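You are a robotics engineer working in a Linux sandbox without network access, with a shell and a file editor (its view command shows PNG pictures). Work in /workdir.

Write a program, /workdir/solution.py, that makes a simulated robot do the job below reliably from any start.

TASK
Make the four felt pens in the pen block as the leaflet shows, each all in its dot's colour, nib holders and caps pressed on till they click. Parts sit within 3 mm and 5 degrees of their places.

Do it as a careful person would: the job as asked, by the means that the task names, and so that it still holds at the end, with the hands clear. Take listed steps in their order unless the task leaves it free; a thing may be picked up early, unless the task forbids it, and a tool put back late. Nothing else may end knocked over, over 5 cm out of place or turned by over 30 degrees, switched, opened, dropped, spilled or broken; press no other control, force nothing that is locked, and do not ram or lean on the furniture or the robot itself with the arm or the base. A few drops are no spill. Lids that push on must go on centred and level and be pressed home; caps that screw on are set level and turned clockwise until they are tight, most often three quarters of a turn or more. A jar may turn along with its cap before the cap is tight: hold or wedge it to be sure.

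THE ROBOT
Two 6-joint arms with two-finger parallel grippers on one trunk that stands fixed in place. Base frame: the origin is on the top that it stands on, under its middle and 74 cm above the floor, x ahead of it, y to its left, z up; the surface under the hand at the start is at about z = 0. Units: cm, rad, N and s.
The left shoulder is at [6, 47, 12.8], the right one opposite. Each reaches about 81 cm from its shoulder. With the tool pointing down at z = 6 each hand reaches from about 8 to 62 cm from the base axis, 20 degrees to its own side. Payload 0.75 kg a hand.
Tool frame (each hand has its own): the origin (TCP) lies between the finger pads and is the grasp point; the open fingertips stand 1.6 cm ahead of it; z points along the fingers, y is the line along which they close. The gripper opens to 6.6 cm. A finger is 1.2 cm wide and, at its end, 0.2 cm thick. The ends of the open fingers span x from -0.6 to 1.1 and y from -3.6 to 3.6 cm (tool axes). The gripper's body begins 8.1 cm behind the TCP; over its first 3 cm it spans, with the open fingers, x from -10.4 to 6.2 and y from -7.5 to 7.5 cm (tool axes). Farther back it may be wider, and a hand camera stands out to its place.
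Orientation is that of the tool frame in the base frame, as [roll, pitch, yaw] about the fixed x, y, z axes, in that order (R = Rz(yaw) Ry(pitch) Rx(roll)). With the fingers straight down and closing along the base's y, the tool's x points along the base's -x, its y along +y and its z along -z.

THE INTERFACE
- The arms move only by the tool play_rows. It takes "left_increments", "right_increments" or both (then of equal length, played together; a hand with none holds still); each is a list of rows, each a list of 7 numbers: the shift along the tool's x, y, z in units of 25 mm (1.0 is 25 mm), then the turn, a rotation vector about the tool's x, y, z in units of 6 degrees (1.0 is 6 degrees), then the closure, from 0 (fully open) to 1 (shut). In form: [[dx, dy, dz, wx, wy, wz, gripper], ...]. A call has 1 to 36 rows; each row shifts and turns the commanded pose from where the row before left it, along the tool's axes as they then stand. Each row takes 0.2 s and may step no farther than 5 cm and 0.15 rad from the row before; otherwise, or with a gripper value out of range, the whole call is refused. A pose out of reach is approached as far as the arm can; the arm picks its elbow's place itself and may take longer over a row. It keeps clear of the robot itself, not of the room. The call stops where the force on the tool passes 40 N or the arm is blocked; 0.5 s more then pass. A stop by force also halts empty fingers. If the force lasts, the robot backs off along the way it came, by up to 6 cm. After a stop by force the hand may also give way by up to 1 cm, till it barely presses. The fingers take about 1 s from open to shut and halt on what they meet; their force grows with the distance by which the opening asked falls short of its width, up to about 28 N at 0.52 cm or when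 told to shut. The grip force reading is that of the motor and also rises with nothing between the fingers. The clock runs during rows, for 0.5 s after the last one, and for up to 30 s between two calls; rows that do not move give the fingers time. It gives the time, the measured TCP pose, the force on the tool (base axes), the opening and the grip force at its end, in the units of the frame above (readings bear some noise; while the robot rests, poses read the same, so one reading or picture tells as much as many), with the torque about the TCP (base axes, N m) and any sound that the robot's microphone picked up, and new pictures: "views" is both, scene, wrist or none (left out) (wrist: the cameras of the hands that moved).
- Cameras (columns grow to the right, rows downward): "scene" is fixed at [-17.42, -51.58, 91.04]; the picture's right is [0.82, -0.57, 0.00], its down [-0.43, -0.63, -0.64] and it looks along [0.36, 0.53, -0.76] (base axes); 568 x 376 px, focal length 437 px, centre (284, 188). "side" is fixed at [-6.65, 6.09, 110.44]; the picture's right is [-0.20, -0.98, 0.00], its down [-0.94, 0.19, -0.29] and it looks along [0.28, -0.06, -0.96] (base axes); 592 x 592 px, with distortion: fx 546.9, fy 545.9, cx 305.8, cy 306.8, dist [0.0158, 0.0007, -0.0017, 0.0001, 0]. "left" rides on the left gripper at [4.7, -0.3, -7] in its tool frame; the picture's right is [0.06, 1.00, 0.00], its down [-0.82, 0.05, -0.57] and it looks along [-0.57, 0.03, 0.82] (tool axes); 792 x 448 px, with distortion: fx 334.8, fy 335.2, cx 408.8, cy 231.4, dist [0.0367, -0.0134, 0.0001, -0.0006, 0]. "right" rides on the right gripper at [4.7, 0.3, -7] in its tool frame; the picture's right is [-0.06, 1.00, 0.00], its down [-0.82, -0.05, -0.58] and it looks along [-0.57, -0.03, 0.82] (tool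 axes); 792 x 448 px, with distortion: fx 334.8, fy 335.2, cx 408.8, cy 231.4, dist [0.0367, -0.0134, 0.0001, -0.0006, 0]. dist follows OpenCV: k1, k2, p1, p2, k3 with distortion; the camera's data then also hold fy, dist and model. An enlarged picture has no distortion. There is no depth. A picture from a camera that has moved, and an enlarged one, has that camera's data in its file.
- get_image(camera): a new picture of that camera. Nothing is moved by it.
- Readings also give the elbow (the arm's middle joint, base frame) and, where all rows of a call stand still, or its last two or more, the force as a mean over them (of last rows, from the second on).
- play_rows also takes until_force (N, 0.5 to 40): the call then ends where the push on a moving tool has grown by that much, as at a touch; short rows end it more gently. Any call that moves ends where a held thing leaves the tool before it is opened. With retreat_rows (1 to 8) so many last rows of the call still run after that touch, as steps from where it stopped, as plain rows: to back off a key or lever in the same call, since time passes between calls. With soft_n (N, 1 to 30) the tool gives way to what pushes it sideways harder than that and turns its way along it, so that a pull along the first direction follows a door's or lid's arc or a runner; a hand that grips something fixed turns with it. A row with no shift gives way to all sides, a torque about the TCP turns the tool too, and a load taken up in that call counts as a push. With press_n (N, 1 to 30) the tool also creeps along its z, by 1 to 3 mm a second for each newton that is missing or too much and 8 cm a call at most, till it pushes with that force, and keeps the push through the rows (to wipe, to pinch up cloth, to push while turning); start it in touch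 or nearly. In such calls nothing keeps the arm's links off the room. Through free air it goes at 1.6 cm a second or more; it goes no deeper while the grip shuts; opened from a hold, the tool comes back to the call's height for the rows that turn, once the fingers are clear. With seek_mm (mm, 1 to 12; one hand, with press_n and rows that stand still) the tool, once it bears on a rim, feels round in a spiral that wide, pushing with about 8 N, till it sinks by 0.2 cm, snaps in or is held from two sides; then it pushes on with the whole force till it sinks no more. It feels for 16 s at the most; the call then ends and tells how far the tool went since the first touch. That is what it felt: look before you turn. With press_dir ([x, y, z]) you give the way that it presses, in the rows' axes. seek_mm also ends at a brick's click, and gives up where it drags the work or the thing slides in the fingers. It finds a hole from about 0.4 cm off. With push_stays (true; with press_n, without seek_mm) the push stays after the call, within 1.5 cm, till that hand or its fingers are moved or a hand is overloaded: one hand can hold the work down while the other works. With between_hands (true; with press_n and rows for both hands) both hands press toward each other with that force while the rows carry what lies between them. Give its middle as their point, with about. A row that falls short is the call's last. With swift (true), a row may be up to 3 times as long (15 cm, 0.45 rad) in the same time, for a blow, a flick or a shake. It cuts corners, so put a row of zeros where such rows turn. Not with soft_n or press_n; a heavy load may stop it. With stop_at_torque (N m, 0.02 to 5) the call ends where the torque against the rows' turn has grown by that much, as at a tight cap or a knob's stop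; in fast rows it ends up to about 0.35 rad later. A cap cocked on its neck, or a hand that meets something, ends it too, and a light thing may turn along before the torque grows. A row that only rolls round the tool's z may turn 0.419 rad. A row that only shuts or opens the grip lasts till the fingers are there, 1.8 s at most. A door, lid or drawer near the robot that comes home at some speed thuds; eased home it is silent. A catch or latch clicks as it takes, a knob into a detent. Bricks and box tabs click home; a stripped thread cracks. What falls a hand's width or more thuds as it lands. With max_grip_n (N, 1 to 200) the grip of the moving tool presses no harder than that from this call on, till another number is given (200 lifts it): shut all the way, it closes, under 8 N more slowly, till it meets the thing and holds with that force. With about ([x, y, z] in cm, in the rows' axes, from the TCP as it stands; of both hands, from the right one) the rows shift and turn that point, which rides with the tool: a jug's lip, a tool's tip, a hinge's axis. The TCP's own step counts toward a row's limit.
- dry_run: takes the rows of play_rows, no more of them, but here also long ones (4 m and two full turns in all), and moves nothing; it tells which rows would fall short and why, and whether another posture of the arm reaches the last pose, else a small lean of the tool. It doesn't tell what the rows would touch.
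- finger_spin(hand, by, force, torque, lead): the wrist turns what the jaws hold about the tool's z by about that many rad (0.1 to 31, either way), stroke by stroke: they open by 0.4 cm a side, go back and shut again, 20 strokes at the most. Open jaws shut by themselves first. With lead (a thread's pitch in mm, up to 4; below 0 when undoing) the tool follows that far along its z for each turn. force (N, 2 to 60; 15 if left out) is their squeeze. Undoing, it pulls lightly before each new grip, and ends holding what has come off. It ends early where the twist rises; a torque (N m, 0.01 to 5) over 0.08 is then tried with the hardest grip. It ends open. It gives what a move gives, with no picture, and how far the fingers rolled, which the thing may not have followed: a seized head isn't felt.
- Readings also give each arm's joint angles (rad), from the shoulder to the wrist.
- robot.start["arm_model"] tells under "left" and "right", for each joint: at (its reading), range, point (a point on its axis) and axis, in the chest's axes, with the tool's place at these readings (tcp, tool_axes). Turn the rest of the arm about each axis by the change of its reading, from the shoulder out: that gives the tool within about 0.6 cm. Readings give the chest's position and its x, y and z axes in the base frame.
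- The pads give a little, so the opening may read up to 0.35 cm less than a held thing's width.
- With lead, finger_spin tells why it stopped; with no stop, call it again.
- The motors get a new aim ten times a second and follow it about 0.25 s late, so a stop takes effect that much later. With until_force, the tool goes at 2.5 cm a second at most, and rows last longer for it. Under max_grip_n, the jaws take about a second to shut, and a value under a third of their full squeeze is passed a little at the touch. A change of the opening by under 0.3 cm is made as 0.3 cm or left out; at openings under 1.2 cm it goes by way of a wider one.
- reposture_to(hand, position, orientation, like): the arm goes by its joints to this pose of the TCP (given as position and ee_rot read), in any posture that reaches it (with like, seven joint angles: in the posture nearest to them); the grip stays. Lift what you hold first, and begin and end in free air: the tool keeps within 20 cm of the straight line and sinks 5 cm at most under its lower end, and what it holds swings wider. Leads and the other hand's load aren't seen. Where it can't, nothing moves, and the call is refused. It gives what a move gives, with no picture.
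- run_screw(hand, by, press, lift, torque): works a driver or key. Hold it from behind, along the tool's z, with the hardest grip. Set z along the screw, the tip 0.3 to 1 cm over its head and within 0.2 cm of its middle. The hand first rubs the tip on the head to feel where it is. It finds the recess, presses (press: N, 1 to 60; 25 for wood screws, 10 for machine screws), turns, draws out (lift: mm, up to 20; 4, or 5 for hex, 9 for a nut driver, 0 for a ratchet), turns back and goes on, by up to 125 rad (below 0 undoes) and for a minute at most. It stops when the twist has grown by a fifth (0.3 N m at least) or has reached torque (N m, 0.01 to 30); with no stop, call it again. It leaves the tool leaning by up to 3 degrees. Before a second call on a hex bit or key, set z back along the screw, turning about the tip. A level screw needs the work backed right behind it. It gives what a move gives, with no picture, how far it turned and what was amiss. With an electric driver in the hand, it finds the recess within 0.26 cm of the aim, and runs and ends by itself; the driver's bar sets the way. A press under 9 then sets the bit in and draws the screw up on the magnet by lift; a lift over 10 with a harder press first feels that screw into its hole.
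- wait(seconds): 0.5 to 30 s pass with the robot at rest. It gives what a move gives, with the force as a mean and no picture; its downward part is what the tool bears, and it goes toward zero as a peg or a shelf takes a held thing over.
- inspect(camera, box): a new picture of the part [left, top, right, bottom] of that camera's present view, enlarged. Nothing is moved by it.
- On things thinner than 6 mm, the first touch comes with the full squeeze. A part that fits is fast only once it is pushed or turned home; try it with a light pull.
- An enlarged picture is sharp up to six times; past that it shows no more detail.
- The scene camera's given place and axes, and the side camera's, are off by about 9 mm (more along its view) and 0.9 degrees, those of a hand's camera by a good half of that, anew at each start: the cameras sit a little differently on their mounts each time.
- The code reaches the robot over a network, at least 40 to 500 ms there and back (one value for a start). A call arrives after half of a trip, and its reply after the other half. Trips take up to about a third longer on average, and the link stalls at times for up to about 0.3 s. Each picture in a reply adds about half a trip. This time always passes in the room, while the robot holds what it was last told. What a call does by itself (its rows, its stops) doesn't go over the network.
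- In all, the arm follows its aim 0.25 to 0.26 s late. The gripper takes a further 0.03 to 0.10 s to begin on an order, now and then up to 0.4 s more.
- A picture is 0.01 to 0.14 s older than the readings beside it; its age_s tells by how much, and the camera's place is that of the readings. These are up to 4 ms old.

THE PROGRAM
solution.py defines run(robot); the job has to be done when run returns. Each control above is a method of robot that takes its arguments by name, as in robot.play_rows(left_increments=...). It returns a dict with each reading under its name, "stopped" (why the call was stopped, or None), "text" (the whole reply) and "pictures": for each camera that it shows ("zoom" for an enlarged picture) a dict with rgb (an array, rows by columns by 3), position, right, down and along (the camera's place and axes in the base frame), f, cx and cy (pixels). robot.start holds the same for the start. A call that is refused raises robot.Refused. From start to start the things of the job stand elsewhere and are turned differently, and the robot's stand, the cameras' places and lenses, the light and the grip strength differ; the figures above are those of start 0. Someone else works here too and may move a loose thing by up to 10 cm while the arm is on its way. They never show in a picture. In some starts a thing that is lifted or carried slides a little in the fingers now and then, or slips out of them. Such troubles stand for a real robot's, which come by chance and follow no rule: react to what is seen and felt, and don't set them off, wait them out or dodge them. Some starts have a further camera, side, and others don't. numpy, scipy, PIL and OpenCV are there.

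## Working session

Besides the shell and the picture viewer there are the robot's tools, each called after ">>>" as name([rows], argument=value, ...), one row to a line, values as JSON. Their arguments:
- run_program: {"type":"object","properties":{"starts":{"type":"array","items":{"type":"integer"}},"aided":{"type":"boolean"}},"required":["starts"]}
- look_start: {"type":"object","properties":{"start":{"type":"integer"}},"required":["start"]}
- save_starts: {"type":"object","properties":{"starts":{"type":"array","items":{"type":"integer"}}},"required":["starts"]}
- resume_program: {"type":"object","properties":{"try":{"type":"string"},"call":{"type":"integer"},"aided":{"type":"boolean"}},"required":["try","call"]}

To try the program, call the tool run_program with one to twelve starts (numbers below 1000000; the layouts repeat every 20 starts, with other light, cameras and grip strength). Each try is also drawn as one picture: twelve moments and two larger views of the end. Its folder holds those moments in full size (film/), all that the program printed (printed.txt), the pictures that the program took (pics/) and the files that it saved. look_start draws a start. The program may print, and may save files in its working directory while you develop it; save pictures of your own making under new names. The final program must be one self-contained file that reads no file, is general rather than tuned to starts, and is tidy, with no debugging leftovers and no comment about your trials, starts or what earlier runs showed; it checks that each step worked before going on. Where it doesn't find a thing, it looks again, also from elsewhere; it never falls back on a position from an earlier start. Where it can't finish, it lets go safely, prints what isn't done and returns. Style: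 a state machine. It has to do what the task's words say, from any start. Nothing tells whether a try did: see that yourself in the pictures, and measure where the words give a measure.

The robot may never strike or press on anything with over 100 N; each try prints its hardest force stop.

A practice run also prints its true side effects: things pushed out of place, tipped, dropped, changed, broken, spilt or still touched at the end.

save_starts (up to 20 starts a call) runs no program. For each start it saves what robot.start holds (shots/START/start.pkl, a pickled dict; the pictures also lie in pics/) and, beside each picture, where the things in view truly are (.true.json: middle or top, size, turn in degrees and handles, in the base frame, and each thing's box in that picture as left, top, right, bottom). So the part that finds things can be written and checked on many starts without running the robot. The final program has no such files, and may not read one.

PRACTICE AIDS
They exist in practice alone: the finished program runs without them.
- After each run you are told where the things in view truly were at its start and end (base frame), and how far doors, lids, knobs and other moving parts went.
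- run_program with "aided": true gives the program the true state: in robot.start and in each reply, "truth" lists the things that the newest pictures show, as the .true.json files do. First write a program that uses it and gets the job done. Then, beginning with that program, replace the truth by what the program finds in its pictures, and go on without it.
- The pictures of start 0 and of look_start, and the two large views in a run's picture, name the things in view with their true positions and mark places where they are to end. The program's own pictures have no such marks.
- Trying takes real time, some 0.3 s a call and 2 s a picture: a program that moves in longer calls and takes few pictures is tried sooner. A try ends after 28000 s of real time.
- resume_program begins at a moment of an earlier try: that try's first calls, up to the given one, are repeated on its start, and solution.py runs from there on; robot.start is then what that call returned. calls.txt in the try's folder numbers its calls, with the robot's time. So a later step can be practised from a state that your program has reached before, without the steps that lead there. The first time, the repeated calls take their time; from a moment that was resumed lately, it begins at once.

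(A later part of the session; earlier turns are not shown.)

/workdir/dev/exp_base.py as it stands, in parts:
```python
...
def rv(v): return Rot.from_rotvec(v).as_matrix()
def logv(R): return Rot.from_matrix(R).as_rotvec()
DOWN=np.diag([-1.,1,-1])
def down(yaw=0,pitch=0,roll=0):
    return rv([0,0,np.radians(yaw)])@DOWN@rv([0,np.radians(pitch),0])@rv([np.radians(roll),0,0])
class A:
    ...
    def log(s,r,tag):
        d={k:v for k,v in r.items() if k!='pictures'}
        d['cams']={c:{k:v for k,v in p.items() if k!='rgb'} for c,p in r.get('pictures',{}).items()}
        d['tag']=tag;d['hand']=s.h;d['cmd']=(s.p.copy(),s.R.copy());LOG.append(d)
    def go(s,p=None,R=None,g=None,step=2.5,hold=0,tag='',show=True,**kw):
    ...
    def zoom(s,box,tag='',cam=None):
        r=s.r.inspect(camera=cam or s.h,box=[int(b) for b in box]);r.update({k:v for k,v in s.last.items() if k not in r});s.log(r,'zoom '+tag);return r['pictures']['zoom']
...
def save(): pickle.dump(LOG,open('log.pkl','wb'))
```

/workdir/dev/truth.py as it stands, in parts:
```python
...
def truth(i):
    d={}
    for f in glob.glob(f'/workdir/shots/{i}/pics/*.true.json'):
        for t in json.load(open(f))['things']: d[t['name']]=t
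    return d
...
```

```bash
cd /workdir && cat dev/cal1.py dev/cal2.py && cat dev/truth.py dev/mont.py
```

```text
import sys; sys.path.insert(0,'/workdir/dev')
from kin import *
import cv2, json, glob
from scipy.optimize import least_squares
from scipy.ndimage import map_coordinates
np.set_printoptions(precision=2,suppress=True,linewidth=200)
def loadrun(run):
    L=pickle.load(open(run+'/log.pkl','rb'))
    files=sorted(f for f in glob.glob(run+'/pics/*.png') if '/000_' not in f)
    D=[d for d in L if d['cams']]
    assert len(D)==len(files),(len(D),len(files))
    for d,f in zip(D,files):
        c=list(d['cams'].values())[0];im=cv2.imread(f)[...,::-1].copy()
        if 'dist' in c:
            K=np.array([[c['f'],0,c['cx']-.5],[0,c['fy'],c['cy']-.5],[0,0,1]]);K2=K.copy();K2[1,1]=c['f']
            im=cv2.undistort(im,K,np.array(c['dist']),None,K2)
        U,_,V=np.linalg.svd(np.array([c['right'],c['down'],c['along']]).T)
        d.update(im=im,file=f,f=c['f'],c=np.array([c['cx']-.5,c['cy']-.5]),Rc=U@V,pc=np.array(c['position']))
    return D
def proj(d,pc,Rc,X):
    x=(X-pc)@Rc;return d['c']+d['f']*x[...,:2]/x[...,2:]
def samp(im,P):
    return cv2.remap(im.astype(np.float32),P[...,0].astype(np.float32),P[...,1].astype(np.float32),cv2.INTER_LINEAR,borderValue=(0,0,0))
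def edges(im,P,N,L):
    t=np.arange(-L-2,L+2.01,0.5);S=samp(im,P[:,None]+t[None,:,None]*N[:,None])
    G=np.linalg.norm(S[:,4:]-S[:,:-4],axis=2);tt=t[2:-2]
    G2=G*np.exp(-0.5*(tt/L)**2)
    k=np.clip(G2.argmax(1),2,len(tt)-3);i=np.arange(len(P))
    w=G[i[:,None],k[:,None]+np.arange(-2,3)];w=np.maximum(w-0.6*w.max(1,keepdims=True),0)+1e-9
    off=(w*tt[k[:,None]+np.arange(-2,3)]).sum(1)/w.sum(1)
    out=S[i,np.minimum(k+2+6,len(t)-1)]
    return off,G[i,k],out,S[i,np.maximum(k+2-6,0)]
ang=np.linspace(0,2*np.pi,48,endpoint=False);circ=np.stack([np.cos(ang),np.sin(ang),0*ang],1)
def block_pts(g):
    dx,rd,rh=g
    C=np.array([[x,y,0] for y in(7.5,2.5,-2.5,-7.5) for x in(0,-dx)]);r=np.array([rh,rd]*4)
    return (C[:,None]+r[:,None,None]*circ).reshape(-1,3),np.tile(circ,(8,1))
def dots(d):
    hsv=cv2.cvtColor(cv2.GaussianBlur(d['im'],(0,0),1),cv2.COLOR_RGB2HSV).astype(int);H,S,V=hsv.transpose(2,0,1)
    out={}
    for k,m in enumerate([((H<6)|(H>170))&(S>90),(H>20)&(H<35)&(S>90),(H>45)&(H<72)&(S>80),(H>100)&(H<125)&(S>90)]):
        n,lab,st,ce=cv2.connectedComponentsWithStats((m&(V>60)).astype(np.uint8))
        out[k]=[ce[i] for i in range(1,n) if st[i,4]>100 and st[i,4]>0.6*st[i,2]*st[i,3]]
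    return out
if __name__=='__main__':
    D=loadrun('runs/004_start0');B=[d for d in D if 'block' in d['tag'] or 'grip' in d['tag']]
    g=np.array([2.5,0.75,1.1]);O=np.array([27.8,5,3.5])
    for d in B:
        C=np.array([[-2.5,y,0] for y in(7.5,2.5,-2.5,-7.5)])+O
        uv=proj(d,d['pc'],d['Rc'],C);dd=dots(d);pairs=[]
        for k in range(4):
            if dd[k]:
                j=np.argmin([np.linalg.norm(q-uv[k]) for q in dd[k]])
                if np.linalg.norm(dd[k][j]-uv[k])<0.17*d['f']: pairs.append((k,dd[k][j]))
        def f(x): return np.r_[np.concatenate([proj(d,d['pc']+x[:3],rv(x[3:])@d['Rc'],C[k])-q for k,q in pairs]),x[:3]/1,x[3:]/0.05]
        x=least_squares(f,np.zeros(6)).x;d['x']=x
    for it,L in enumerate([8,6,4,3,2,2]):
        P3,N3=block_pts(g);obs=[]
        for d in B:
            x=d['x'];pc=d['pc']+x[:3];Rc=rv(x[3:])@d['Rc']
            P=proj(d,pc,Rc,P3+O);T=proj(d,pc,Rc,P3+O+0.01*np.cross([0,0,1],N3))-P;N=np.stack([T[:,1],-T[:,0]],1);N/=np.linalg.norm(N,axis=1)[:,None]
            N*=np.sign(((proj(d,pc,Rc,P3+O+0.01*N3)-P)*N).sum(1))[:,None]
            off,G,out,ins=edges(d['im'],P,N,L*d['f']/335)
            ok=(G>25)&(out.max(1)>90)
            d['e']=(ok,P+off[:,None]*N,N)
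        def res(d,x,g):
            ok,Q,N=d['e'];P3,_=block_pts(g)
            return np.r_[((proj(d,d['pc']+x[:3],rv(x[3:])@d['Rc'],P3+O)-Q)*N).sum(1)[ok],x[:3]/3,x[3:]/.2]
        if it<2:
            for d in B: d['x']=least_squares(lambda x:res(d,x,g),d['x'],loss='cauchy',f_scale=1.5).x
        r=least_squares(lambda z:np.concatenate([res(d,z[3+6*i:9+6*i],z[:3]) for i,d in enumerate(B)]),np.r_[g,np.concatenate([d['x'] for d in B])],loss='cauchy',f_scale=0.5,max_nfev=15)
        g=r.x[:3]
        for i,d in enumerate(B): d['x']=r.x[3+6*i:9+6*i]
        print(np.round(g,4).tolist(),np.median(abs(r.fun)))
    for d in B:
        x=d['x'];r=res(d,x,g);h=d['hand']
        p=np.array(d[h+'_position']);ptrue=d['pc']+x[:3]+rv(x[3:])@(p-d['pc'])
        print(d['file'][-13:],d['e'][0].sum(),f'{np.median(abs(r)):.2f}','dcam',x[:3],'dtcp',ptrue-p,'rot',np.degrees(x[3:]),'intool',np.degrees(x[3:])@rpy(d[h+'_ee_rot']),np.array(d[h+'_joint angles'])[J])
    pickle.dump([{k:v for k,v in d.items() if k!='im'} for d in B],open('dev/cal_block.pkl','wb'))
import sys; sys.path.insert(0,'/workdir/dev')
from cal1 import *
from truth import truth
from mont import mont
def unit(v): return v/np.linalg.norm(v,axis=-1,keepdims=True)
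def outline(prof,c,a,cam,step=0.12,creases=()):
    """returns (seg index, t, phi) triples, tangent and outward hint"""
    d=cam-c;hc=d@a;e1=d-hc*a;rho=np.linalg.norm(e1);e1=e1/rho;e2=np.cross(a,e1)
    prof=np.array(prof,float);S=np.diff(prof,axis=0);Ls=np.linalg.norm(S,axis=1);nr=S[:,0]/Ls;nh=-S[:,1]/Ls
    out=[]
    for k in range(len(S)):
        if abs(nr[k])>1e-6:
            cs=(prof[k,1]-nh[k]/nr[k]*(hc-prof[k,0]))/rho
            if abs(cs)<1 and nr[k]>0:
                n=max(int(Ls[k]/step),1)
                for sg in(1,-1):
                    for t in (np.arange(n)+.5)/n: out.append((k,t,sg*np.arccos(cs),0))
        if k>0:
            n=max(int(2*np.pi*prof[k,1]/step),6);ph=(np.arange(n)+.5)/n*2*np.pi
            f=[nr[j]*(rho*np.cos(ph)-prof[k,1])+nh[j]*(hc-prof[k,0])>0 for j in(k-1,k)]
            convex=nr[k-1]*nh[k]-nh[k-1]*nr[k]>0
            m=(f[0]!=f[1])&convex
            if k in creases: m=m|(f[0]&f[1])
            for q in ph[m]: out.append((k,0,q,1))
    o=np.array(out);k=o[:,0].astype(int);hr=prof[k]+o[:,1:2]*S[k];rad=np.cos(o[:,2:3])*e1+np.sin(o[:,2:3])*e2
    X=c+hr[:,:1]*a+hr[:,1:]*rad
    T=np.where(o[:,3:]>0,np.cross(a,rad),S[k,:1]*a+S[k,1:]*rad)
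    ray=unit(cam-X);Y=X[:,None]+np.arange(0.05,10,0.05)[None,:,None]*ray[:,None]-c
    hh=Y@a;rr=np.linalg.norm(Y-hh[...,None]*a,axis=2)
    top=np.argmax(prof[:,0]);Rr=np.interp(hh,prof[:top+1,0]+1e-6*np.arange(top+1),prof[:top+1,1],left=0,right=0)
    vis=~(rr<Rr-0.01).any(1)
    return k[vis],o[vis,1],rad[vis],T[vis]
def pts(prof,c,a,a0,k,t,rad):
    prof=np.array(prof,float);hr=prof[k]+t[:,None]*(prof[k+1]-prof[k]);r=unit(rad-(rad@a)[:,None]*a)
    return c+hr[:,:1]*a+hr[:,1:]*r
def measure(d,pc,Rc,prof,c,a,L,creases=(),step=0.12):
    k,t,rad,T=outline(prof,c,a,pc,creases=creases,step=step);X=pts(prof,c,a,a,k,t,rad)
    P=proj(d,pc,Rc,X);Tt=unit(proj(d,pc,Rc,X+0.01*T)-P);N=np.stack([Tt[:,1],-Tt[:,0]],1)
    off,G,out,ins=edges(d['im'],P,N,L);H,W=d['im'].shape[:2]
    ok=(G>15)&(out.max(1)>48)&(ins.max(1)>48)&(P[:,0]>L+3)&(P[:,1]>L+3)&(P[:,0]<W-L-3)&(P[:,1]<H-L-3)
    return k[ok],t[ok],rad[ok],(P+off[:,None]*N)[ok],N[ok]
def draw(d,pc,Rc,prof,c,a,im,creases=()):
    k,t,rad,T=outline(prof,c,a,pc,creases=creases,step=0.08)
    for p in proj(d,pc,Rc,pts(prof,c,a,a,k,t,rad)): cv2.circle(im,(int(p[0]*16),int(p[1]*16)),12,(255,0,255),-1,cv2.LINE_AA,4)
def backproj(d,uv,z):
    r=d['Rc']@np.r_[(np.array(uv)-d['c'])/d['f'],1];return d['pc']+r*(z-d['pc'][2])/r[2]
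def solve(items,mk,g,name,creases=(),Ls=(20,14,10,8,6,4,3,3)):
    g=np.array(g,float);g0=g.copy()
    for it,L in enumerate(Ls):
        E=[measure(d,d['pc'],d['Rc'],mk(g),c,a,L,creases if it>1 else (),0.05) for d,c,a in items]
        def f(z):
            r=[]
            for i,((d,c,a),(k,t,rad,Q,N)) in enumerate(zip(items,E)):
                x=z[len(g)+6*i:][:6];aa=unit(a+x[3:])
                r+=[((proj(d,d['pc'],d['Rc'],pts(mk(z[:len(g)]),c+x[:3],aa,a,k,t,rad))-Q)*N).sum(1),x[:3]*2,x[3:]*10]
            return np.r_[np.concatenate(r),(z[:len(g)]-g0)*(3 if it>1 else 300)]
        r=least_squares(f,np.r_[g,np.zeros(6*len(items))],loss='cauchy',f_scale=max(L/4,0.5),max_nfev=20);g=r.x[:len(g)]
        items=[(d,c+r.x[len(g)+6*i:][:3],unit(a+r.x[len(g)+6*i+3:][:3])) for i,(d,c,a) in enumerate(items)]
    print(name,np.round(g,3).tolist(),np.median(abs(r.fun)))
    ims=[]
    for d,c,a in items:
        im=d['im'][...,::-1].copy();draw(d,d['pc'],d['Rc'],mk(g),c,a,im,creases);ims.append(im);print('  ',c,a)
    return ims
if __name__=='__main__':
    D={int(d['file'].split('/')[-1][:3]):d for d in loadrun('runs/004_start0')}
    def init(n,uv0,z0,uv1,z1):
        d=D[n];s=792/523;p0=backproj(d,np.array(uv0)*s,z0);p1=backproj(d,np.array(uv1)*s,z1);return d,p0,unit(p1-p0)
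    def init2(n,uv0,w,uv1,L,sg):
        d=D[n];s=792/523;ray=lambda uv:d['Rc']@np.r_[(np.array(uv)*s-d['c'])/d['f'],1]
        p0=d['pc']+ray(uv0)*d['f']/s/w;r=unit(ray(uv1));b=r@(p0-d['pc']);t=b+sg*np.sqrt(max(b*b-((p0-d['pc'])@(p0-d['pc'])-L*L),0));return d,p0,unit(d['pc']+t*r-p0)
    ims=[]
    mk=lambda g:[(0,0),(0,1.0),(g[0],1.0),(g[0],g[1]),(g[2],g[1]),(g[3],g[4]),(g[3],g[5]),(g[6],g[7]),(g[8],g[9]),(g[8],0)]
    ims+=solve([init(80,(236,270),0.9,(307,73),0.0),init(82,(135,186),1.2,(339,167),0.4),init2(77,(253,155),41,(257,235),4.5,-1)],mk,[1.6,0.8,2.4,3.6,0.4,0.28,3.95,0.26,4.5,0.06],'nib')
    mk=lambda g:[(0,0),(0,1.05),(g[0],1.05),(g[0],g[1]),(g[2],g[1]),(g[3],g[4]),(g[3],0)]
    ims+=solve([init(86,(378,152),0.6,(187,184),0.6),init(89,(298,255),0.6,(208,116),0.6),init2(75,(251,146),39,(260,210),4.0,-1)],mk,[3.75,1.02,3.9,4.0,0.92],'cap')
    mk=lambda g:[(0,0),(0,1.0),(g[0],1.0),(g[0],g[1]),(8.9-g[2],g[1]),(8.9,g[3]),(8.9,g[4]),(5,g[4])]
    d,c,a=init2(24,(219,158),64,(222,45),6.4,1);ims+=solve([(d,c+8.9*a,-a)],mk,[7.9,0.82,0.08,0.75,0.65],'barrel',creases=(2,6))
    mk=lambda g:[(0,0),(0,0.6),(9.8-g[0],0.6),(9.8,g[1]),(9.8,0)]
    d,c,a=init2(27,(218,162),58,(218,50),7.3,1);ims+=solve([(d,c+9.8*a,-a)],mk,[0.1,0.5],'core',creases=(3,))
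    mont(ims,'viz/a.png',2)
import json,glob
def truth(i):
    d={}
    for f in glob.glob(f'/workdir/shots/{i}/pics/*.true.json'):
        for t in json.load(open(f))['things']: d[t['name']]=t
    return d
if __name__=='__main__':
  for i in range(20):
    d=truth(i)
    print('---',i,len(d))
    print('  ',' | '.join(f"{k[:1]}{k.split()[-1][:1]} {d[k]['centre'][0]},{d[k]['centre'][1]}" for k in sorted(d) if 'barrel' in k or 'core' in k), [d[k]['yaw'] for k in d if 'barrel' in k][:1])
    print('  ',' | '.join(f"{k[:1]}{k.split()[-1][:1]} {d[k]['centre']} y{d[k]['yaw']:.0f} t{d[k]['tilt']}" for k in sorted(d) if 'nib' in k))
    print('  ',' | '.join(f"{k[:1]}{k.split()[-1][:1]} {d[k]['centre']} y{d[k]['yaw']:.0f} t{d[k]['tilt']}" for k in sorted(d) if 'cap' in k))
    print('  ',[k for k in d if not any(w in k for w in ['barrel','core','nib','cap'])])
import sys, numpy as np, cv2
def mont(files,out,cols=3,scale=1.0,label=True):
    ims=[]
    for f in files:
        a=cv2.imread(f) if isinstance(f,str) else f
        if scale!=1: a=cv2.resize(a,None,fx=scale,fy=scale,interpolation=cv2.INTER_AREA if scale<1 else cv2.INTER_CUBIC)
        if label and isinstance(f,str): cv2.putText(a,f.split('/')[-1][:-4],(3,14),0,0.5,(255,0,255),1)
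        ims.append(a)
    H=max(a.shape[0] for a in ims);W=max(a.shape[1] for a in ims)
    rows=(len(ims)+cols-1)//cols
    o=np.zeros((rows*H,cols*W,3),np.uint8)
    for k,a in enumerate(ims): o[(k//cols)*H:(k//cols)*H+a.shape[0],(k%cols)*W:(k%cols)*W+a.shape[1]]=a
    cv2.imwrite(out,o)
if __name__=='__main__':
    mont(sys.argv[4:],sys.argv[1],int(sys.argv[2]),float(sys.argv[3]))
```

View /workdir/start0/pics/000_scene.png

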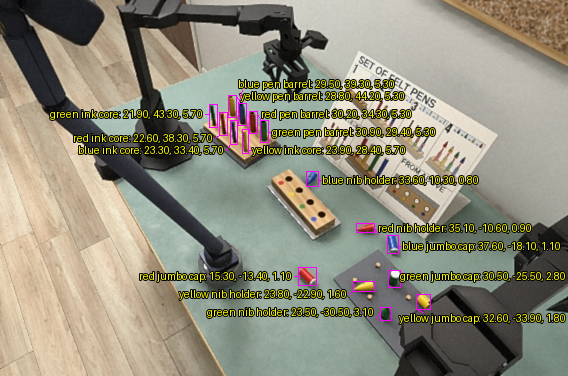

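```bash
cd /workdir && ls runs/006_start1/pics/*.png runs/004_start0/pics/*.png | tr '\n' ' ' && cat dev/e3.py && python3 dev/mont.py viz/a.png 2 0.8 $(ls runs/006_start4/pics/*.png | grep -v 000_ | head -8)
```

```text
runs/004_start0/pics/000_left.png runs/004_start0/pics/000_right.png runs/004_start0/pics/000_scene.png runs/004_start0/pics/000_side.png runs/004_start0/pics/002_left.png runs/004_start0/pics/004_left.png runs/004_start0/pics/007_left.png runs/004_start0/pics/009_left.png runs/004_start0/pics/012_left.png runs/004_start0/pics/014_left.png runs/004_start0/pics/017_left.png runs/004_start0/pics/019_left.png runs/004_start0/pics/022_left.png runs/004_start0/pics/024_zoom.png runs/004_start0/pics/027_zoom.png runs/004_start0/pics/030_left.png runs/004_start0/pics/033_left.png runs/004_start0/pics/035_left.png runs/004_start0/pics/038_left.png runs/004_start0/pics/040_left.png runs/004_start0/pics/043_left.png runs/004_start0/pics/045_left.png runs/004_start0/pics/048_left.png runs/004_start0/pics/050_left.png runs/004_start0/pics/053_left.png runs/004_start0/pics/056_zoom.png runs/004_start0/pics/059_zoom.png runs/004_start0/pics/061_zoom.png runs/004_start0/pics/064_zoom.png runs/004_start0/pics/066_zoom.png runs/004_start0/pics/070_right.png runs/004_start0/pics/073_right.png runs/004_start0/pics/075_zoom.png runs/004_start0/pics/077_zoom.png runs/004_start0/pics/080_zoom.png runs/004_start0/pics/082_zoom.png runs/004_start0/pics/086_zoom.png runs/004_start0/pics/089_zoom.png runs/004_start0/pics/093_right.png runs/004_start0/pics/095_right.png runs/004_start0/pics/097_right.png runs/004_start0/pics/100_right.png runs/004_start0/pics/102_right.png runs/004_start0/pics/105_right.png runs/004_start0/pics/107_right.png runs/006_start1/pics/000_left.png runs/006_start1/pics/000_right.png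 runs/006_start1/pics/000_scene.png runs/006_start1/pics/000_side.png runs/006_start1/pics/014_left.png runs/006_start1/pics/028_left.png runs/006_start1/pics/035_right.png runs/006_start1/pics/037_right.png runs/006_start1/pics/039_right.png runs/006_start1/pics/047_right.png def anchor(a,p,R):
    t=a.last['clock']
    r=a.r.reposture_to(hand=a.h,position=[float(x) for x in p],orientation=[float(x) for x in Rot.from_matrix(R).as_euler('xyz')])
    a.p=np.array(p,float);a.R=R;a.last=r;a.log(r,'anchor');
def fric(a,K):
    q=K.ik(a.p,a.R,np.array(a.last[a.h+'_joint angles'])[J])
    d=np.array([.02,.04,-.04,.03,.03,.03])
    a.go(*K.fk(q+d),step=1.5,show=False)
    a.go(*K.fk(q),hold=1,tag='fr-',show=False)
    a.go(*K.fk(q-d),step=1.5,show=False)
    a.go(*K.fk(q),hold=1,tag='fr+',show=False)
def run(robot):
    a=A(robot,'left');b=A(robot,'right');Ka=Kin(robot.start,'left');Kb=Kin(robot.start,'right')
    t=time.time()
    anchor(b,[24,-40,28],down(0));fric(b,Kb)
    anchor(a,[24,40,28],down(0));fric(a,Ka);a.go([24,-2,27],down(0),step=4,hold=1,show=False);a.img('survey');fric(a,Ka)
    a.go([22,14,27],down(0),step=4,show=False);fric(a,Ka)
    a.go([22,30,27],down(0),step=4,show=False);a.img('survey');fric(a,Ka)
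    for p,R in [([18,-28,28],down(0,15)),([24,-28,28],down(0)),([38,-28,28],down(0))]:
        b.go(p,R,step=4,hold=1,show=False,tag='survey');b.img('survey')
    fric(b,Kb)
    b.go([24,-2,27],down(0),step=4,hold=1,show=False);b.img('survey');fric(b,Kb)
    print('real',time.time()-t,time.time())
    save()
```

View /workdir/viz/a.png

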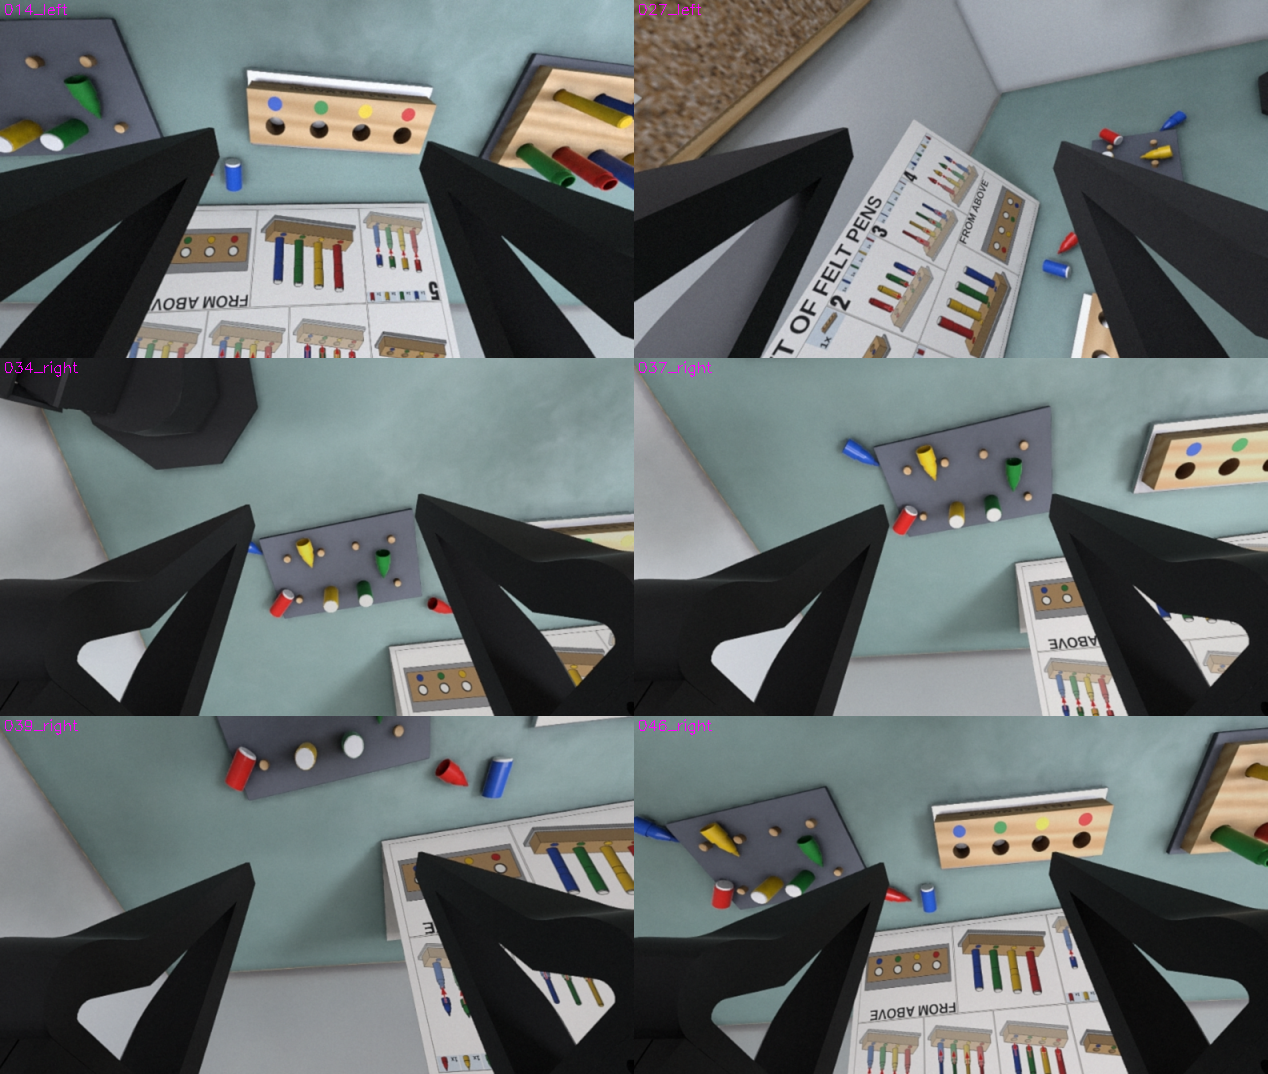

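```bash
cd /workdir && cat dev/ortho.py && python3 - <<'E'
import sys; sys.path.insert(0,'dev')
from truth import truth
import numpy as np
for i in range(20):
    d=truth(i)
    b=np.array([d[k]['centre'] for k in d if 'barrel' in k or 'core' in k])
    s=f"{i:2d} rack x{b[:,0].min():.0f}-{b[:,0].max():.0f} y{b[:,1].min():.0f}-{b[:,1].max():.0f} |"
    for k in sorted(d):
        if 'nib' in k or 'cap' in k:
            c=d[k]['centre'];s+=f" {k[0]}{'n' if 'nib' in k else 'c'}{'^' if d[k]['tilt']<10 else ''}({c[0]:.0f},{c[1]:.0f})"
    print(s)
E
```

```text
import pickle, numpy as np, cv2, sys
sys.path.insert(0,'dev')
from mont import mont
def load(i): return pickle.load(open(f'/workdir/shots/{i}/start.pkl','rb'))
def proj(p,X):
    d=X-p['position'];z=d@p['along'];x=d@p['right']/z;y=d@p['down']/z
    if 'dist' in p:
        k=p['dist'];r2=x*x+y*y;s=1+k[0]*r2+k[1]*r2*r2;x,y=x*s,y*s
    return np.stack([p['cx']+p['f']*x,p['cy']+p.get('fy',p['f'])*y],-1)
ims=[]
for i in range(20):
    s=load(i);p=s['pictures']['side']
    if p['along'][2]>-0.7 and s['pictures']['scene']['along'][2]<p['along'][2]: p=s['pictures']['scene']
    ys=np.arange(60,-72,-1/3.);xs=np.arange(72,-4,-1/3.)
    X=np.stack([*np.meshgrid(xs,ys,indexing='ij'),np.zeros((len(xs),len(ys)))],-1)
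    uv=proj(p,X).astype(np.float32)
    im=cv2.remap(p['rgb'],uv[...,0],uv[...,1],cv2.INTER_LINEAR)[...,::-1].copy()
    for x in range(0,71,10):
        for y in range(-70,61,10): cv2.circle(im,(int((60-y)*3),int((72-x)*3)),1,(255,0,255) if y else (0,0,255),-1)
    cv2.putText(im,str(i),(5,25),0,0.8,(0,0,255),2);ims.append(im)
mont(ims,'viz/a.png',4)
 0 rack x22-31 y28-44 | bc(38,-18) bn(34,10) gc^(30,-26) gn^(24,-30) rc(15,-13) rn(35,-11) yc(33,-34) yn(24,-23)
 1 rack x23-31 y24-40 | bc(28,-43) bn(36,-45) gc(32,-27) gn^(25,-35) rc(29,-23) rn(26,-21) yc^(32,-35) yn^(25,-30)
 2 rack x23-30 y24-39 | bc(37,-17) bn(30,-42) gc^(30,-30) gn(26,-38) rc(41,-41) rn(17,-20) yc^(30,-36) yn^(24,-30)
 3 rack x22-30 y30-45 | bc(41,-36) bn(38,-18) gc(27,-25) gn^(24,-30) rc(34,-10) rn(29,-40) yc^(30,-30) yn^(24,-26)
 4 rack x27-34 y28-44 | bc(41,-8) bn(28,-41) gc^(36,-25) gn(32,-22) rc(37,-38) rn(40,-13) yc^(36,-30) yn(30,-33)
 5 rack x27-34 y13-28 | bc(19,-28) bn(40,-30) gc^(35,-43) gn^(27,-47) rc(22,-39) rn(33,-34) yc^(34,-48) yn^(28,-42)
 6 rack x21-29 y24-40 | bc(44,-24) bn(34,-40) gc(32,-27) gn^(23,-34) rc(29,-14) rn(32,-50) yc(32,-31) yn^(23,-29)
 7 rack x28-36 y30-45 | bc(28,-14) bn(34,-42) gc^(34,-27) gn^(28,-33) rc(24,-35) rn(45,-41) yc^(35,-32) yn(30,-29)
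 8 rack x28-36 y30-45 | bc(28,-10) bn(45,-13) gc(37,-31) gn(31,-31) rc(38,-12) rn(26,-41) yc(31,-24) yn(27,-24)
 9 rack x26-38 y27-44 | bc(41,-5) bn(23,-42) gc^(36,-29) gn(27,-30) rc(58,-40) rn(33,-11) yc^(36,-34) yn(32,-29)
10 rack x22-30 y25-40 | bc(40,-40) bn(21,-44) gc^(30,-30) gn(33,-36) rc(10,-22) rn(16,-14) yc(27,-33) yn(21,-32)
11 rack x22-30 y20-35 | bc(15,-20) bn(34,-53) gc^(30,-36) gn(22,-42) rc(44,-29) rn(39,-39) yc(23,-33) yn(28,-41)
12 rack x22-29 y14-30 | bc(38,-28) bn(22,-61) gc^(30,-40) gn^(24,-46) rc(40,-16) rn(35,-56) yc(28,-48) yn^(24,-40)
13 rack x23-32 y23-39 | bc(10,-20) bn(12,-22) gc^(32,-32) gn^(25,-37) rc(13,-13) rn(29,-15) yc^(32,-36) yn^(25,-32)
14 rack x28-36 y25-40 | bc(44,-31) bn(22,-46) gc(31,-28) gn(34,-32) rc(46,-27) rn(22,-39) yc^(36,-36) yn(28,-28)
15 rack x28-36 y30-44 | bc(24,-43) bn(21,-13) gc(31,-26) gn^(28,-30) rc(11,-19) rn(43,-22) yc(33,-32) yn(31,-22)
16 rack x28-35 y31-46 | bc(20,-42) bn(46,-34) gc^(36,-23) gn^(29,-28) rc(29,-15) rn(43,-42) yc(33,-26) yn(28,-23)
17 rack x28-36 y14-30 | bc(29,-58) bn(29,-23) gc(33,-40) gn(27,-45) rc(43,-30) rn(32,-52) yc(33,-45) yn^(28,-40)
18 rack x26-39 y19-36 | bc(54,-31) bn(42,-21) gc(35,-33) gn(33,-39) rc(27,-55) rn(46,-48) yc(38,-42) yn^(29,-36)
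19 rack x26-35 y9-25 | bc(17,-65) bn(43,-61) gc(38,-43) gn(34,-48) rc(44,-29) rn(44,-51) yc(38,-49) yn(32,-42)
```

```bash
cd /workdir && python3 dev/ortho.py
```

```text
(no output)
```

View /workdir/viz/a.png

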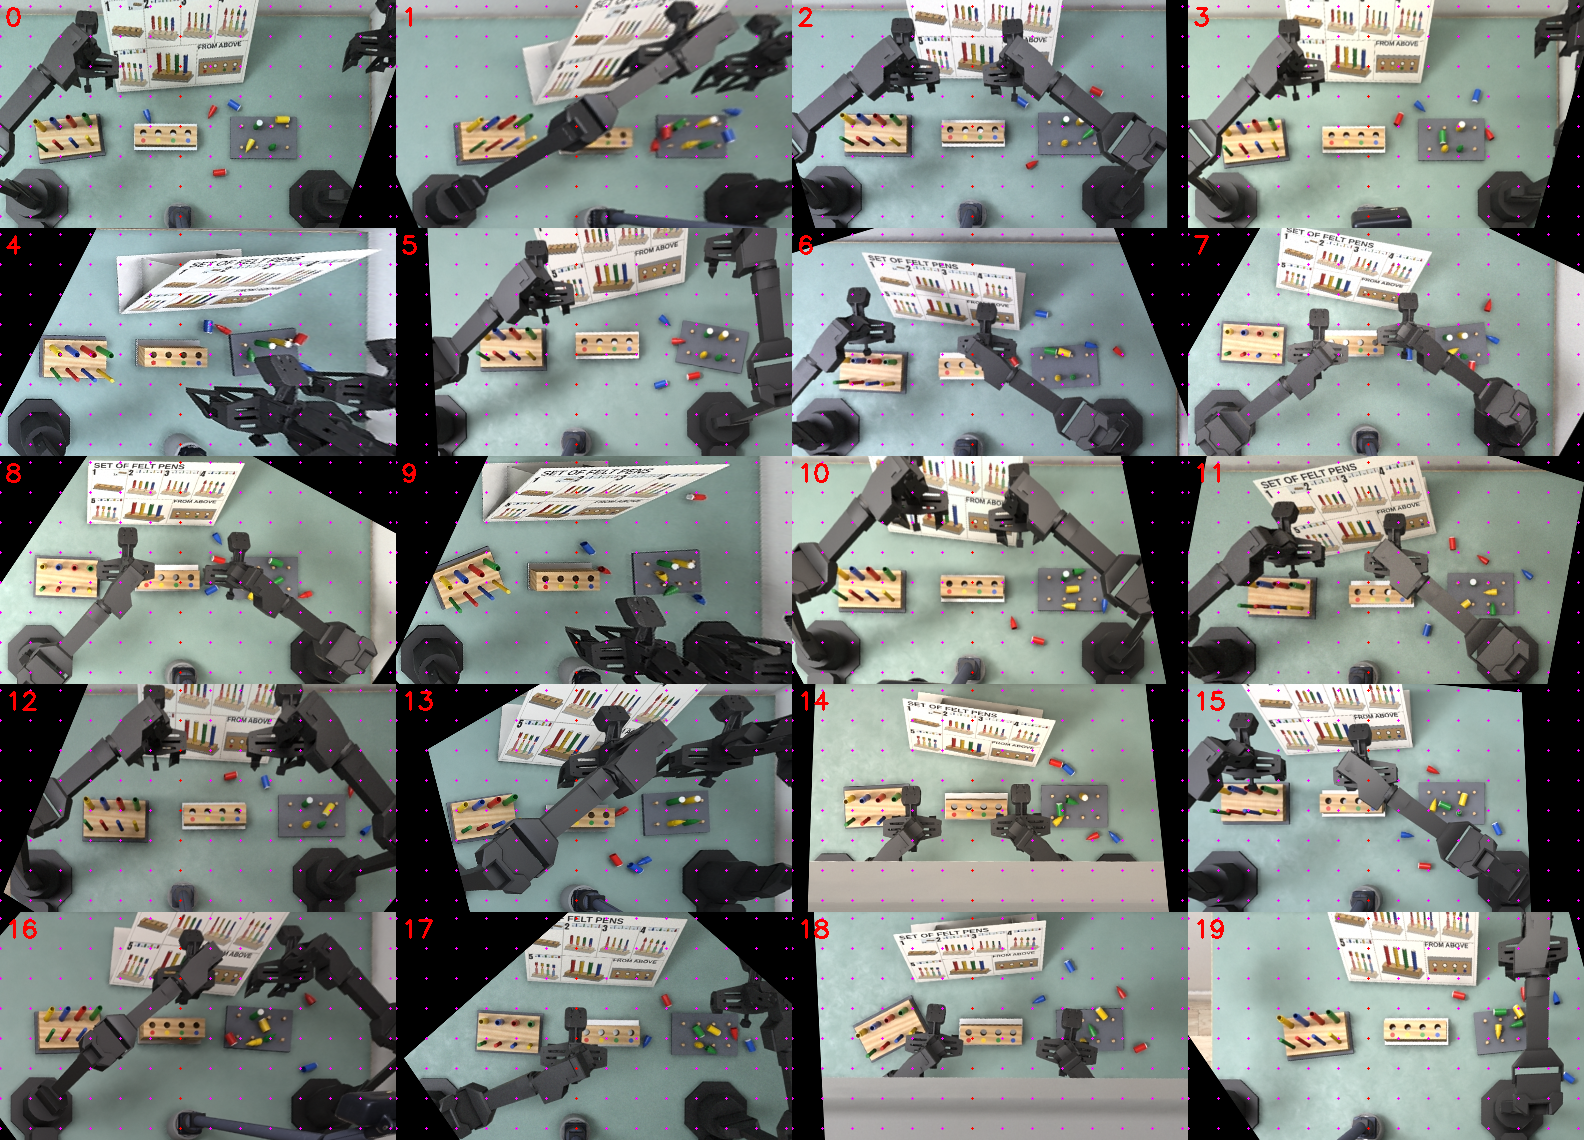

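```bash
cd /workdir && cat > dev/e4.py <<'E'
def anchor(a,p,R):
    r=a.r.reposture_to(hand=a.h,position=[float(x) for x in p],orientation=[float(x) for x in Rot.from_matrix(R).as_euler('xyz')])
    a.p=np.array(p,float);a.R=R;a.last=r;a.log(r,'anchor');
def rows_to(p0,R0,wps):
    rows=[]
    for p,R in wps:
        p=np.array(p,float);rows.append([float(x) for x in [*(R0.T@(p-p0)/2.5),*(np.degrees(logv(R0.T@R))/6),0]]);p0,R0=p,R
    return rows
def tilt(az,th,flip=0):
    return rv([0,0,np.radians(az)])@rv([0,-np.radians(th),0])@DOWN@rv([0,0,flip])
def run(robot):
    a=A(robot,'left');b=A(robot,'right')
    anchor(b,[30,-35,28],down(0));anchor(a,[24,50,28],down(0))
    def dry(tag,wps):
        t=robot.dry_run(right_increments=rows_to(b.p,b.R,wps))['text'];print(tag,'::',t[:330].replace('\n',' '))
    for z in (2,14,26):
        for y in (0,-8,-16,-24):
            dry(f'down z{z} y{y}',[([28,y,z],down(0)),([2,y,z],down(0))])
    for z in (2,14):
        for y in (0,-16):
            dry(f'down90 z{z} y{y}',[([28,y,z],down(90)),([2,y,z],down(90))])
        for x in (2,8,14):
            dry(f'downy z{z} x{x}',[([x,-25,z],down(0)),([x,0,z],down(0))])
    for az in (20,45,70):
        for y in (10,0,-10):
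            dry(f'tilt50 az{az} y{y}',[([38,y,12],tilt(az,50)),([15,y,12],tilt(az,50))])
    cam=robot.start['pictures']['side'];P=np.array([34,-24,25.])
    z=np.array([.55,.83,0]);M=P-7*z;v=M-cam['position'];v/=np.linalg.norm(v);z=z-(z@v)*v;z/=np.linalg.norm(z)
    d=M-cam['position'];u=cam['cx']+cam['f']*(d@cam['right'])/(d@cam['along']);w=cam['cy']+cam['f']*(d@cam['down'])/(d@cam['along'])
    box=[u-75,w-75,u+75,w+75]
    R1=np.stack([v,np.cross(z,v),z],1);R2=R1@rv([0,0,np.pi/2])
    b.go(P,R1,hold=2,tag='front');b.zoom(box,cam='side')
    b.go(g=0.7,hold=6,tag='front');b.zoom(box,cam='side')
    b.go(P,R2,hold=2,tag='sideview');b.zoom(box,cam='side')
    b.go(P,R1@rv([0,0,-np.pi/2]),hold=2,tag='sideview2');b.zoom(box,cam='side')
    save()
E
cat dev/exp_base.py dev/e4.py > solution.py
```

```text
(no output)
```

>>> run_program(starts=[0])

```text
start 0: the program ran to its end; ended at 30 s after 41 calls; force stops 0; side effects: none; picture: runs/007_start0/film.png
truly, at the start (base frame, cm): red pen barrel middle [30.2, 34.3, 5.3], turned -82.0 degrees; red ink core middle [22.6, 38.3, 5.7], turned -82.0 degrees; yellow pen barrel middle [28.8, 44.2, 5.3], turned -82.0 degrees; yellow ink core middle [23.9, 28.4, 5.7], turned -82.0 degrees; green pen barrel middle [30.9, 29.4, 5.3], turned -82.0 degrees; green ink core middle [21.9, 43.3, 5.7], turned -82.0 degrees; blue pen barrel middle [29.5, 39.3, 5.3], turned -82.0 degrees; blue ink core middle [23.3, 33.4, 5.7], turned -82.0 degrees; red nib holder middle [35.1, -10.6, 0.9], turned 151.0 degrees; red jumbo cap middle [15.3, -13.4, 1.1], turned 97.0 degrees; yellow nib holder middle [23.8, -22.9, 1.6], turned 100.0 degrees; yellow jumbo cap middle [32.6, -33.9, 1.8], turned 0.0 degrees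; green nib holder middle [23.5, -30.5, 3.1], turned -90.0 degrees; green jumbo cap middle [30.5, -25.5, 2.8], turned -90.0 degrees; blue nib holder middle [33.6, 10.3, 0.8], turned 147.0 degrees; blue jumbo cap middle [37.6, -18.1, 1.1], turned 57.0 degrees
truly, at the end (base frame, cm): red pen barrel middle [30.2, 34.3, 5.3], turned -82.0 degrees; red ink core middle [22.6, 38.3, 5.7], turned -82.0 degrees; yellow pen barrel middle [28.8, 44.2, 5.3], turned -82.0 degrees; yellow ink core middle [23.9, 28.4, 5.7], turned -82.0 degrees; green pen barrel middle [30.9, 29.4, 5.3], turned -82.0 degrees; green ink core middle [21.9, 43.3, 5.7], turned -82.0 degrees; blue pen barrel middle [29.5, 39.3, 5.3], turned -82.0 degrees; blue ink core middle [23.3, 33.4, 5.7], turned -82.0 degrees; red nib holder middle [35.1, -10.6, 0.9], turned 151.0 degrees; red jumbo cap middle [15.3, -13.4, 1.1], turned 97.0 degrees; yellow nib holder middle [23.8, -22.9, 1.6], turned 100.0 degrees; yellow jumbo cap middle [32.6, -33.9, 1.8], turned 0.0 degrees; green nib holder middle [23.5, -30.5, 3.1], turned -90.0 degrees; green jumbo cap middle [30.5, -25.5, 2.8], turned -90.0 degrees; blue nib holder middle [33.6, 10.3, 0.8], turned 147.0 degrees; blue jumbo cap middle [37.6, -18.1, 1.1], turned 57.0 degrees
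d by [0.0, 0.262, 0.0] rad about the base axes)
tilt50 az20 y10 :: right hand would fall short: row 2 (row 2: the arm would meet the robot's body; short by 17.6 cm and 0.0 rad; no clear posture reaches the last pose from here)
tilt50 az20 y0 :: right hand would fall short: row 2 (row 2: the arm would meet the robot's body; short by 15.2 cm and 0.0 rad; no clear posture reaches the last pose from here)
tilt50 az20 y-10 :: right hand would fall short: row 2 (row 2: the arm would meet the robot's body; short by 12.9 cm and 0.0 rad; no clear posture reaches the last pose from here)
tilt50 az45 y10 :: right hand would fall short: row 2 (row 2: the arm would meet the robot's body; short by 12.7 cm and 0.0 rad; no clear posture reaches the last pose from here)
tilt50 az45 y0 :: right hand would fall short: row 2 (row 2: the arm would meet the robot's body; short by 10.4 cm and 0.0 rad; no clear posture reaches the last pose from here)
tilt50 az45 y-10 :: right hand would fall short: row 2 (row 2: the arm would meet the robot's body; short by 7.9 cm and 0.0 rad; no clear posture reaches the last pose from here; it does with the tool turned by [-0.087, 0.436, 0.279] rad about the base axes)
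tilt50 az70 y10 :: right hand would fall short: row 2 (row 2: the arm would meet the robot's body; short by 6.2 cm and 0.0 rad; no clear posture reaches the last pose from here; it does with the tool turned by [-0.262, 0.349, 0.279] rad about the base axes)
tilt50 az70 y0 :: right hand would fall short: row 2 (row 2: the arm would meet the robot's body; short by 3.9 cm and 0.0 rad; no clear posture reaches the last pose from here; it does with the tool turned by [-0.14, 0.175, 0.14] rad about the base axes)
tilt50 az70 y-10 :: right hand would fall short: row 2 (row 2: the arm can't take that pose from this posture; short by 5.2 cm and 0.0 rad; no clear posture reaches the last pose from here; it does with the tool turned by [-0.14, 0.175, 0.14] rad about the base axes)
front      t=17.6 cmd [ 34. -24.  25.] err [ 0.04  0.01 -0.15] rot [-0.17  0.32 -0.11] F [-1.5, 2.0, 1.9] w 6.59 gf 0.0 stop None
front      t=20.8 cmd [ 34. -24.  25.] err [-0.05  0.02 -0.31] rot [-0.46  0.37 -0.  ] F [0.6, 1.3, 1.6] w 1.95 gf 0.0 stop None
sideview   t=25.3 cmd [ 34. -24.  25.] err [-0.07 -0.01 -0.37] rot [-0.55  0.22  0.09] F [0.2, 0.2, 2.3] w 1.95 gf 0.2 stop None
sideview2  t=29.7 cmd [ 34. -24.  25.] err [-0.06 -0.15 -0.75] rot [46.46 65.65 -7.59] F [3.1, 0.2, -2.3] w 1.95 gf 0.1 stop None
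```

```bash
cd /workdir && sed -e 's/right hand would fall short://; s/no clear posture.*//' runs/007_start0/printed.txt | head -24 | cut -c1-170; python3 dev/mont.py viz/a.png 2 1.0 runs/007_start0/pics/*zoom.png
```

```text
down z2 y0 ::  row 2 (row 2: the arm would meet the robot's body; short by 15.0 cm and 0.0 rad; 
down z2 y-8 ::  row 2 (row 2: the arm would meet the robot's body; short by 13.2 cm and 0.0 rad; 
down z2 y-16 ::  row 2 (row 2: the arm would meet the robot's body; short by 11.2 cm and 0.0 rad; 
down z2 y-24 ::  row 2 (row 2: the arm would meet the robot's body; short by 9.5 cm and 0.0 rad; 
down z14 y0 ::  row 2 (row 2: the arm would meet the robot's body; short by 15.0 cm and 0.0 rad; 
down z14 y-8 ::  row 2 (row 2: the arm would meet the robot's body; short by 13.1 cm and 0.0 rad; 
down z14 y-16 ::  row 2 (row 2: the arm would meet the robot's body; short by 11.2 cm and 0.0 rad; 
down z14 y-24 ::  row 2 (row 2: the arm would meet the robot's body; short by 9.5 cm and 0.0 rad; 
down z26 y0 ::  row 1, 2 (row 1: the arm is stretched; short by 1.3 cm and 0.0 rad; 
down z26 y-8 ::  row 2 (row 2: the arm would meet the robot's body; short by 13.1 cm and 0.0 rad; 
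down z26 y-16 ::  row 2 (row 2: the arm would meet the robot's body; short by 11.2 cm and 0.0 rad; 
down z26 y-24 ::  row 2 (row 2: the arm would meet the robot's body; short by 9.5 cm and 0.0 rad; 
down90 z2 y0 ::  row 2 (row 2: the arm would meet the robot's body; short by 15.0 cm and 0.0 rad; 
down90 z2 y-16 ::  row 2 (row 2: the arm would meet the robot's body; short by 11.3 cm and 0.0 rad; 
downy z2 x2 ::  row 1, 2 (row 1: the arm would meet the robot's body; short by 11.9 cm and 0.0 rad; 
downy z2 x8 ::  row 1, 2 (row 1: the arm would meet the robot's body; short by 4.7 cm and 0.0 rad; 
downy z2 x14 ::  row 2 (row 2: the arm would meet the robot's body; short by 12.7 cm and 0.0 rad; 
down90 z14 y0 ::  row 2 (row 2: the arm would meet the robot's body; short by 15.0 cm and 0.0 rad; 
down90 z14 y-16 ::  row 2 (row 2: the arm would meet the robot's body; short by 11.3 cm and 0.0 rad; 
downy z14 x2 ::  row 1, 2 (row 1: the arm would meet the robot's body; short by 10.0 cm and 0.0 rad; 
downy z14 x8 ::  row 1, 2 (row 1: the arm would meet the robot's body; short by 3.6 cm and 0.0 rad; 
downy z14 x14 ::  row 2 (row 2: the arm would meet the robot's body; short by 12.8 cm and 0.0 rad; 
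tilt50 az20 y10 ::  row 2 (row 2: the arm would meet the robot's body; short by 17.6 cm and 0.0 rad; 
tilt50 az20 y0 ::  row 2 (row 2: the arm would meet the robot's body; short by 15.2 cm and 0.0 rad; 
```

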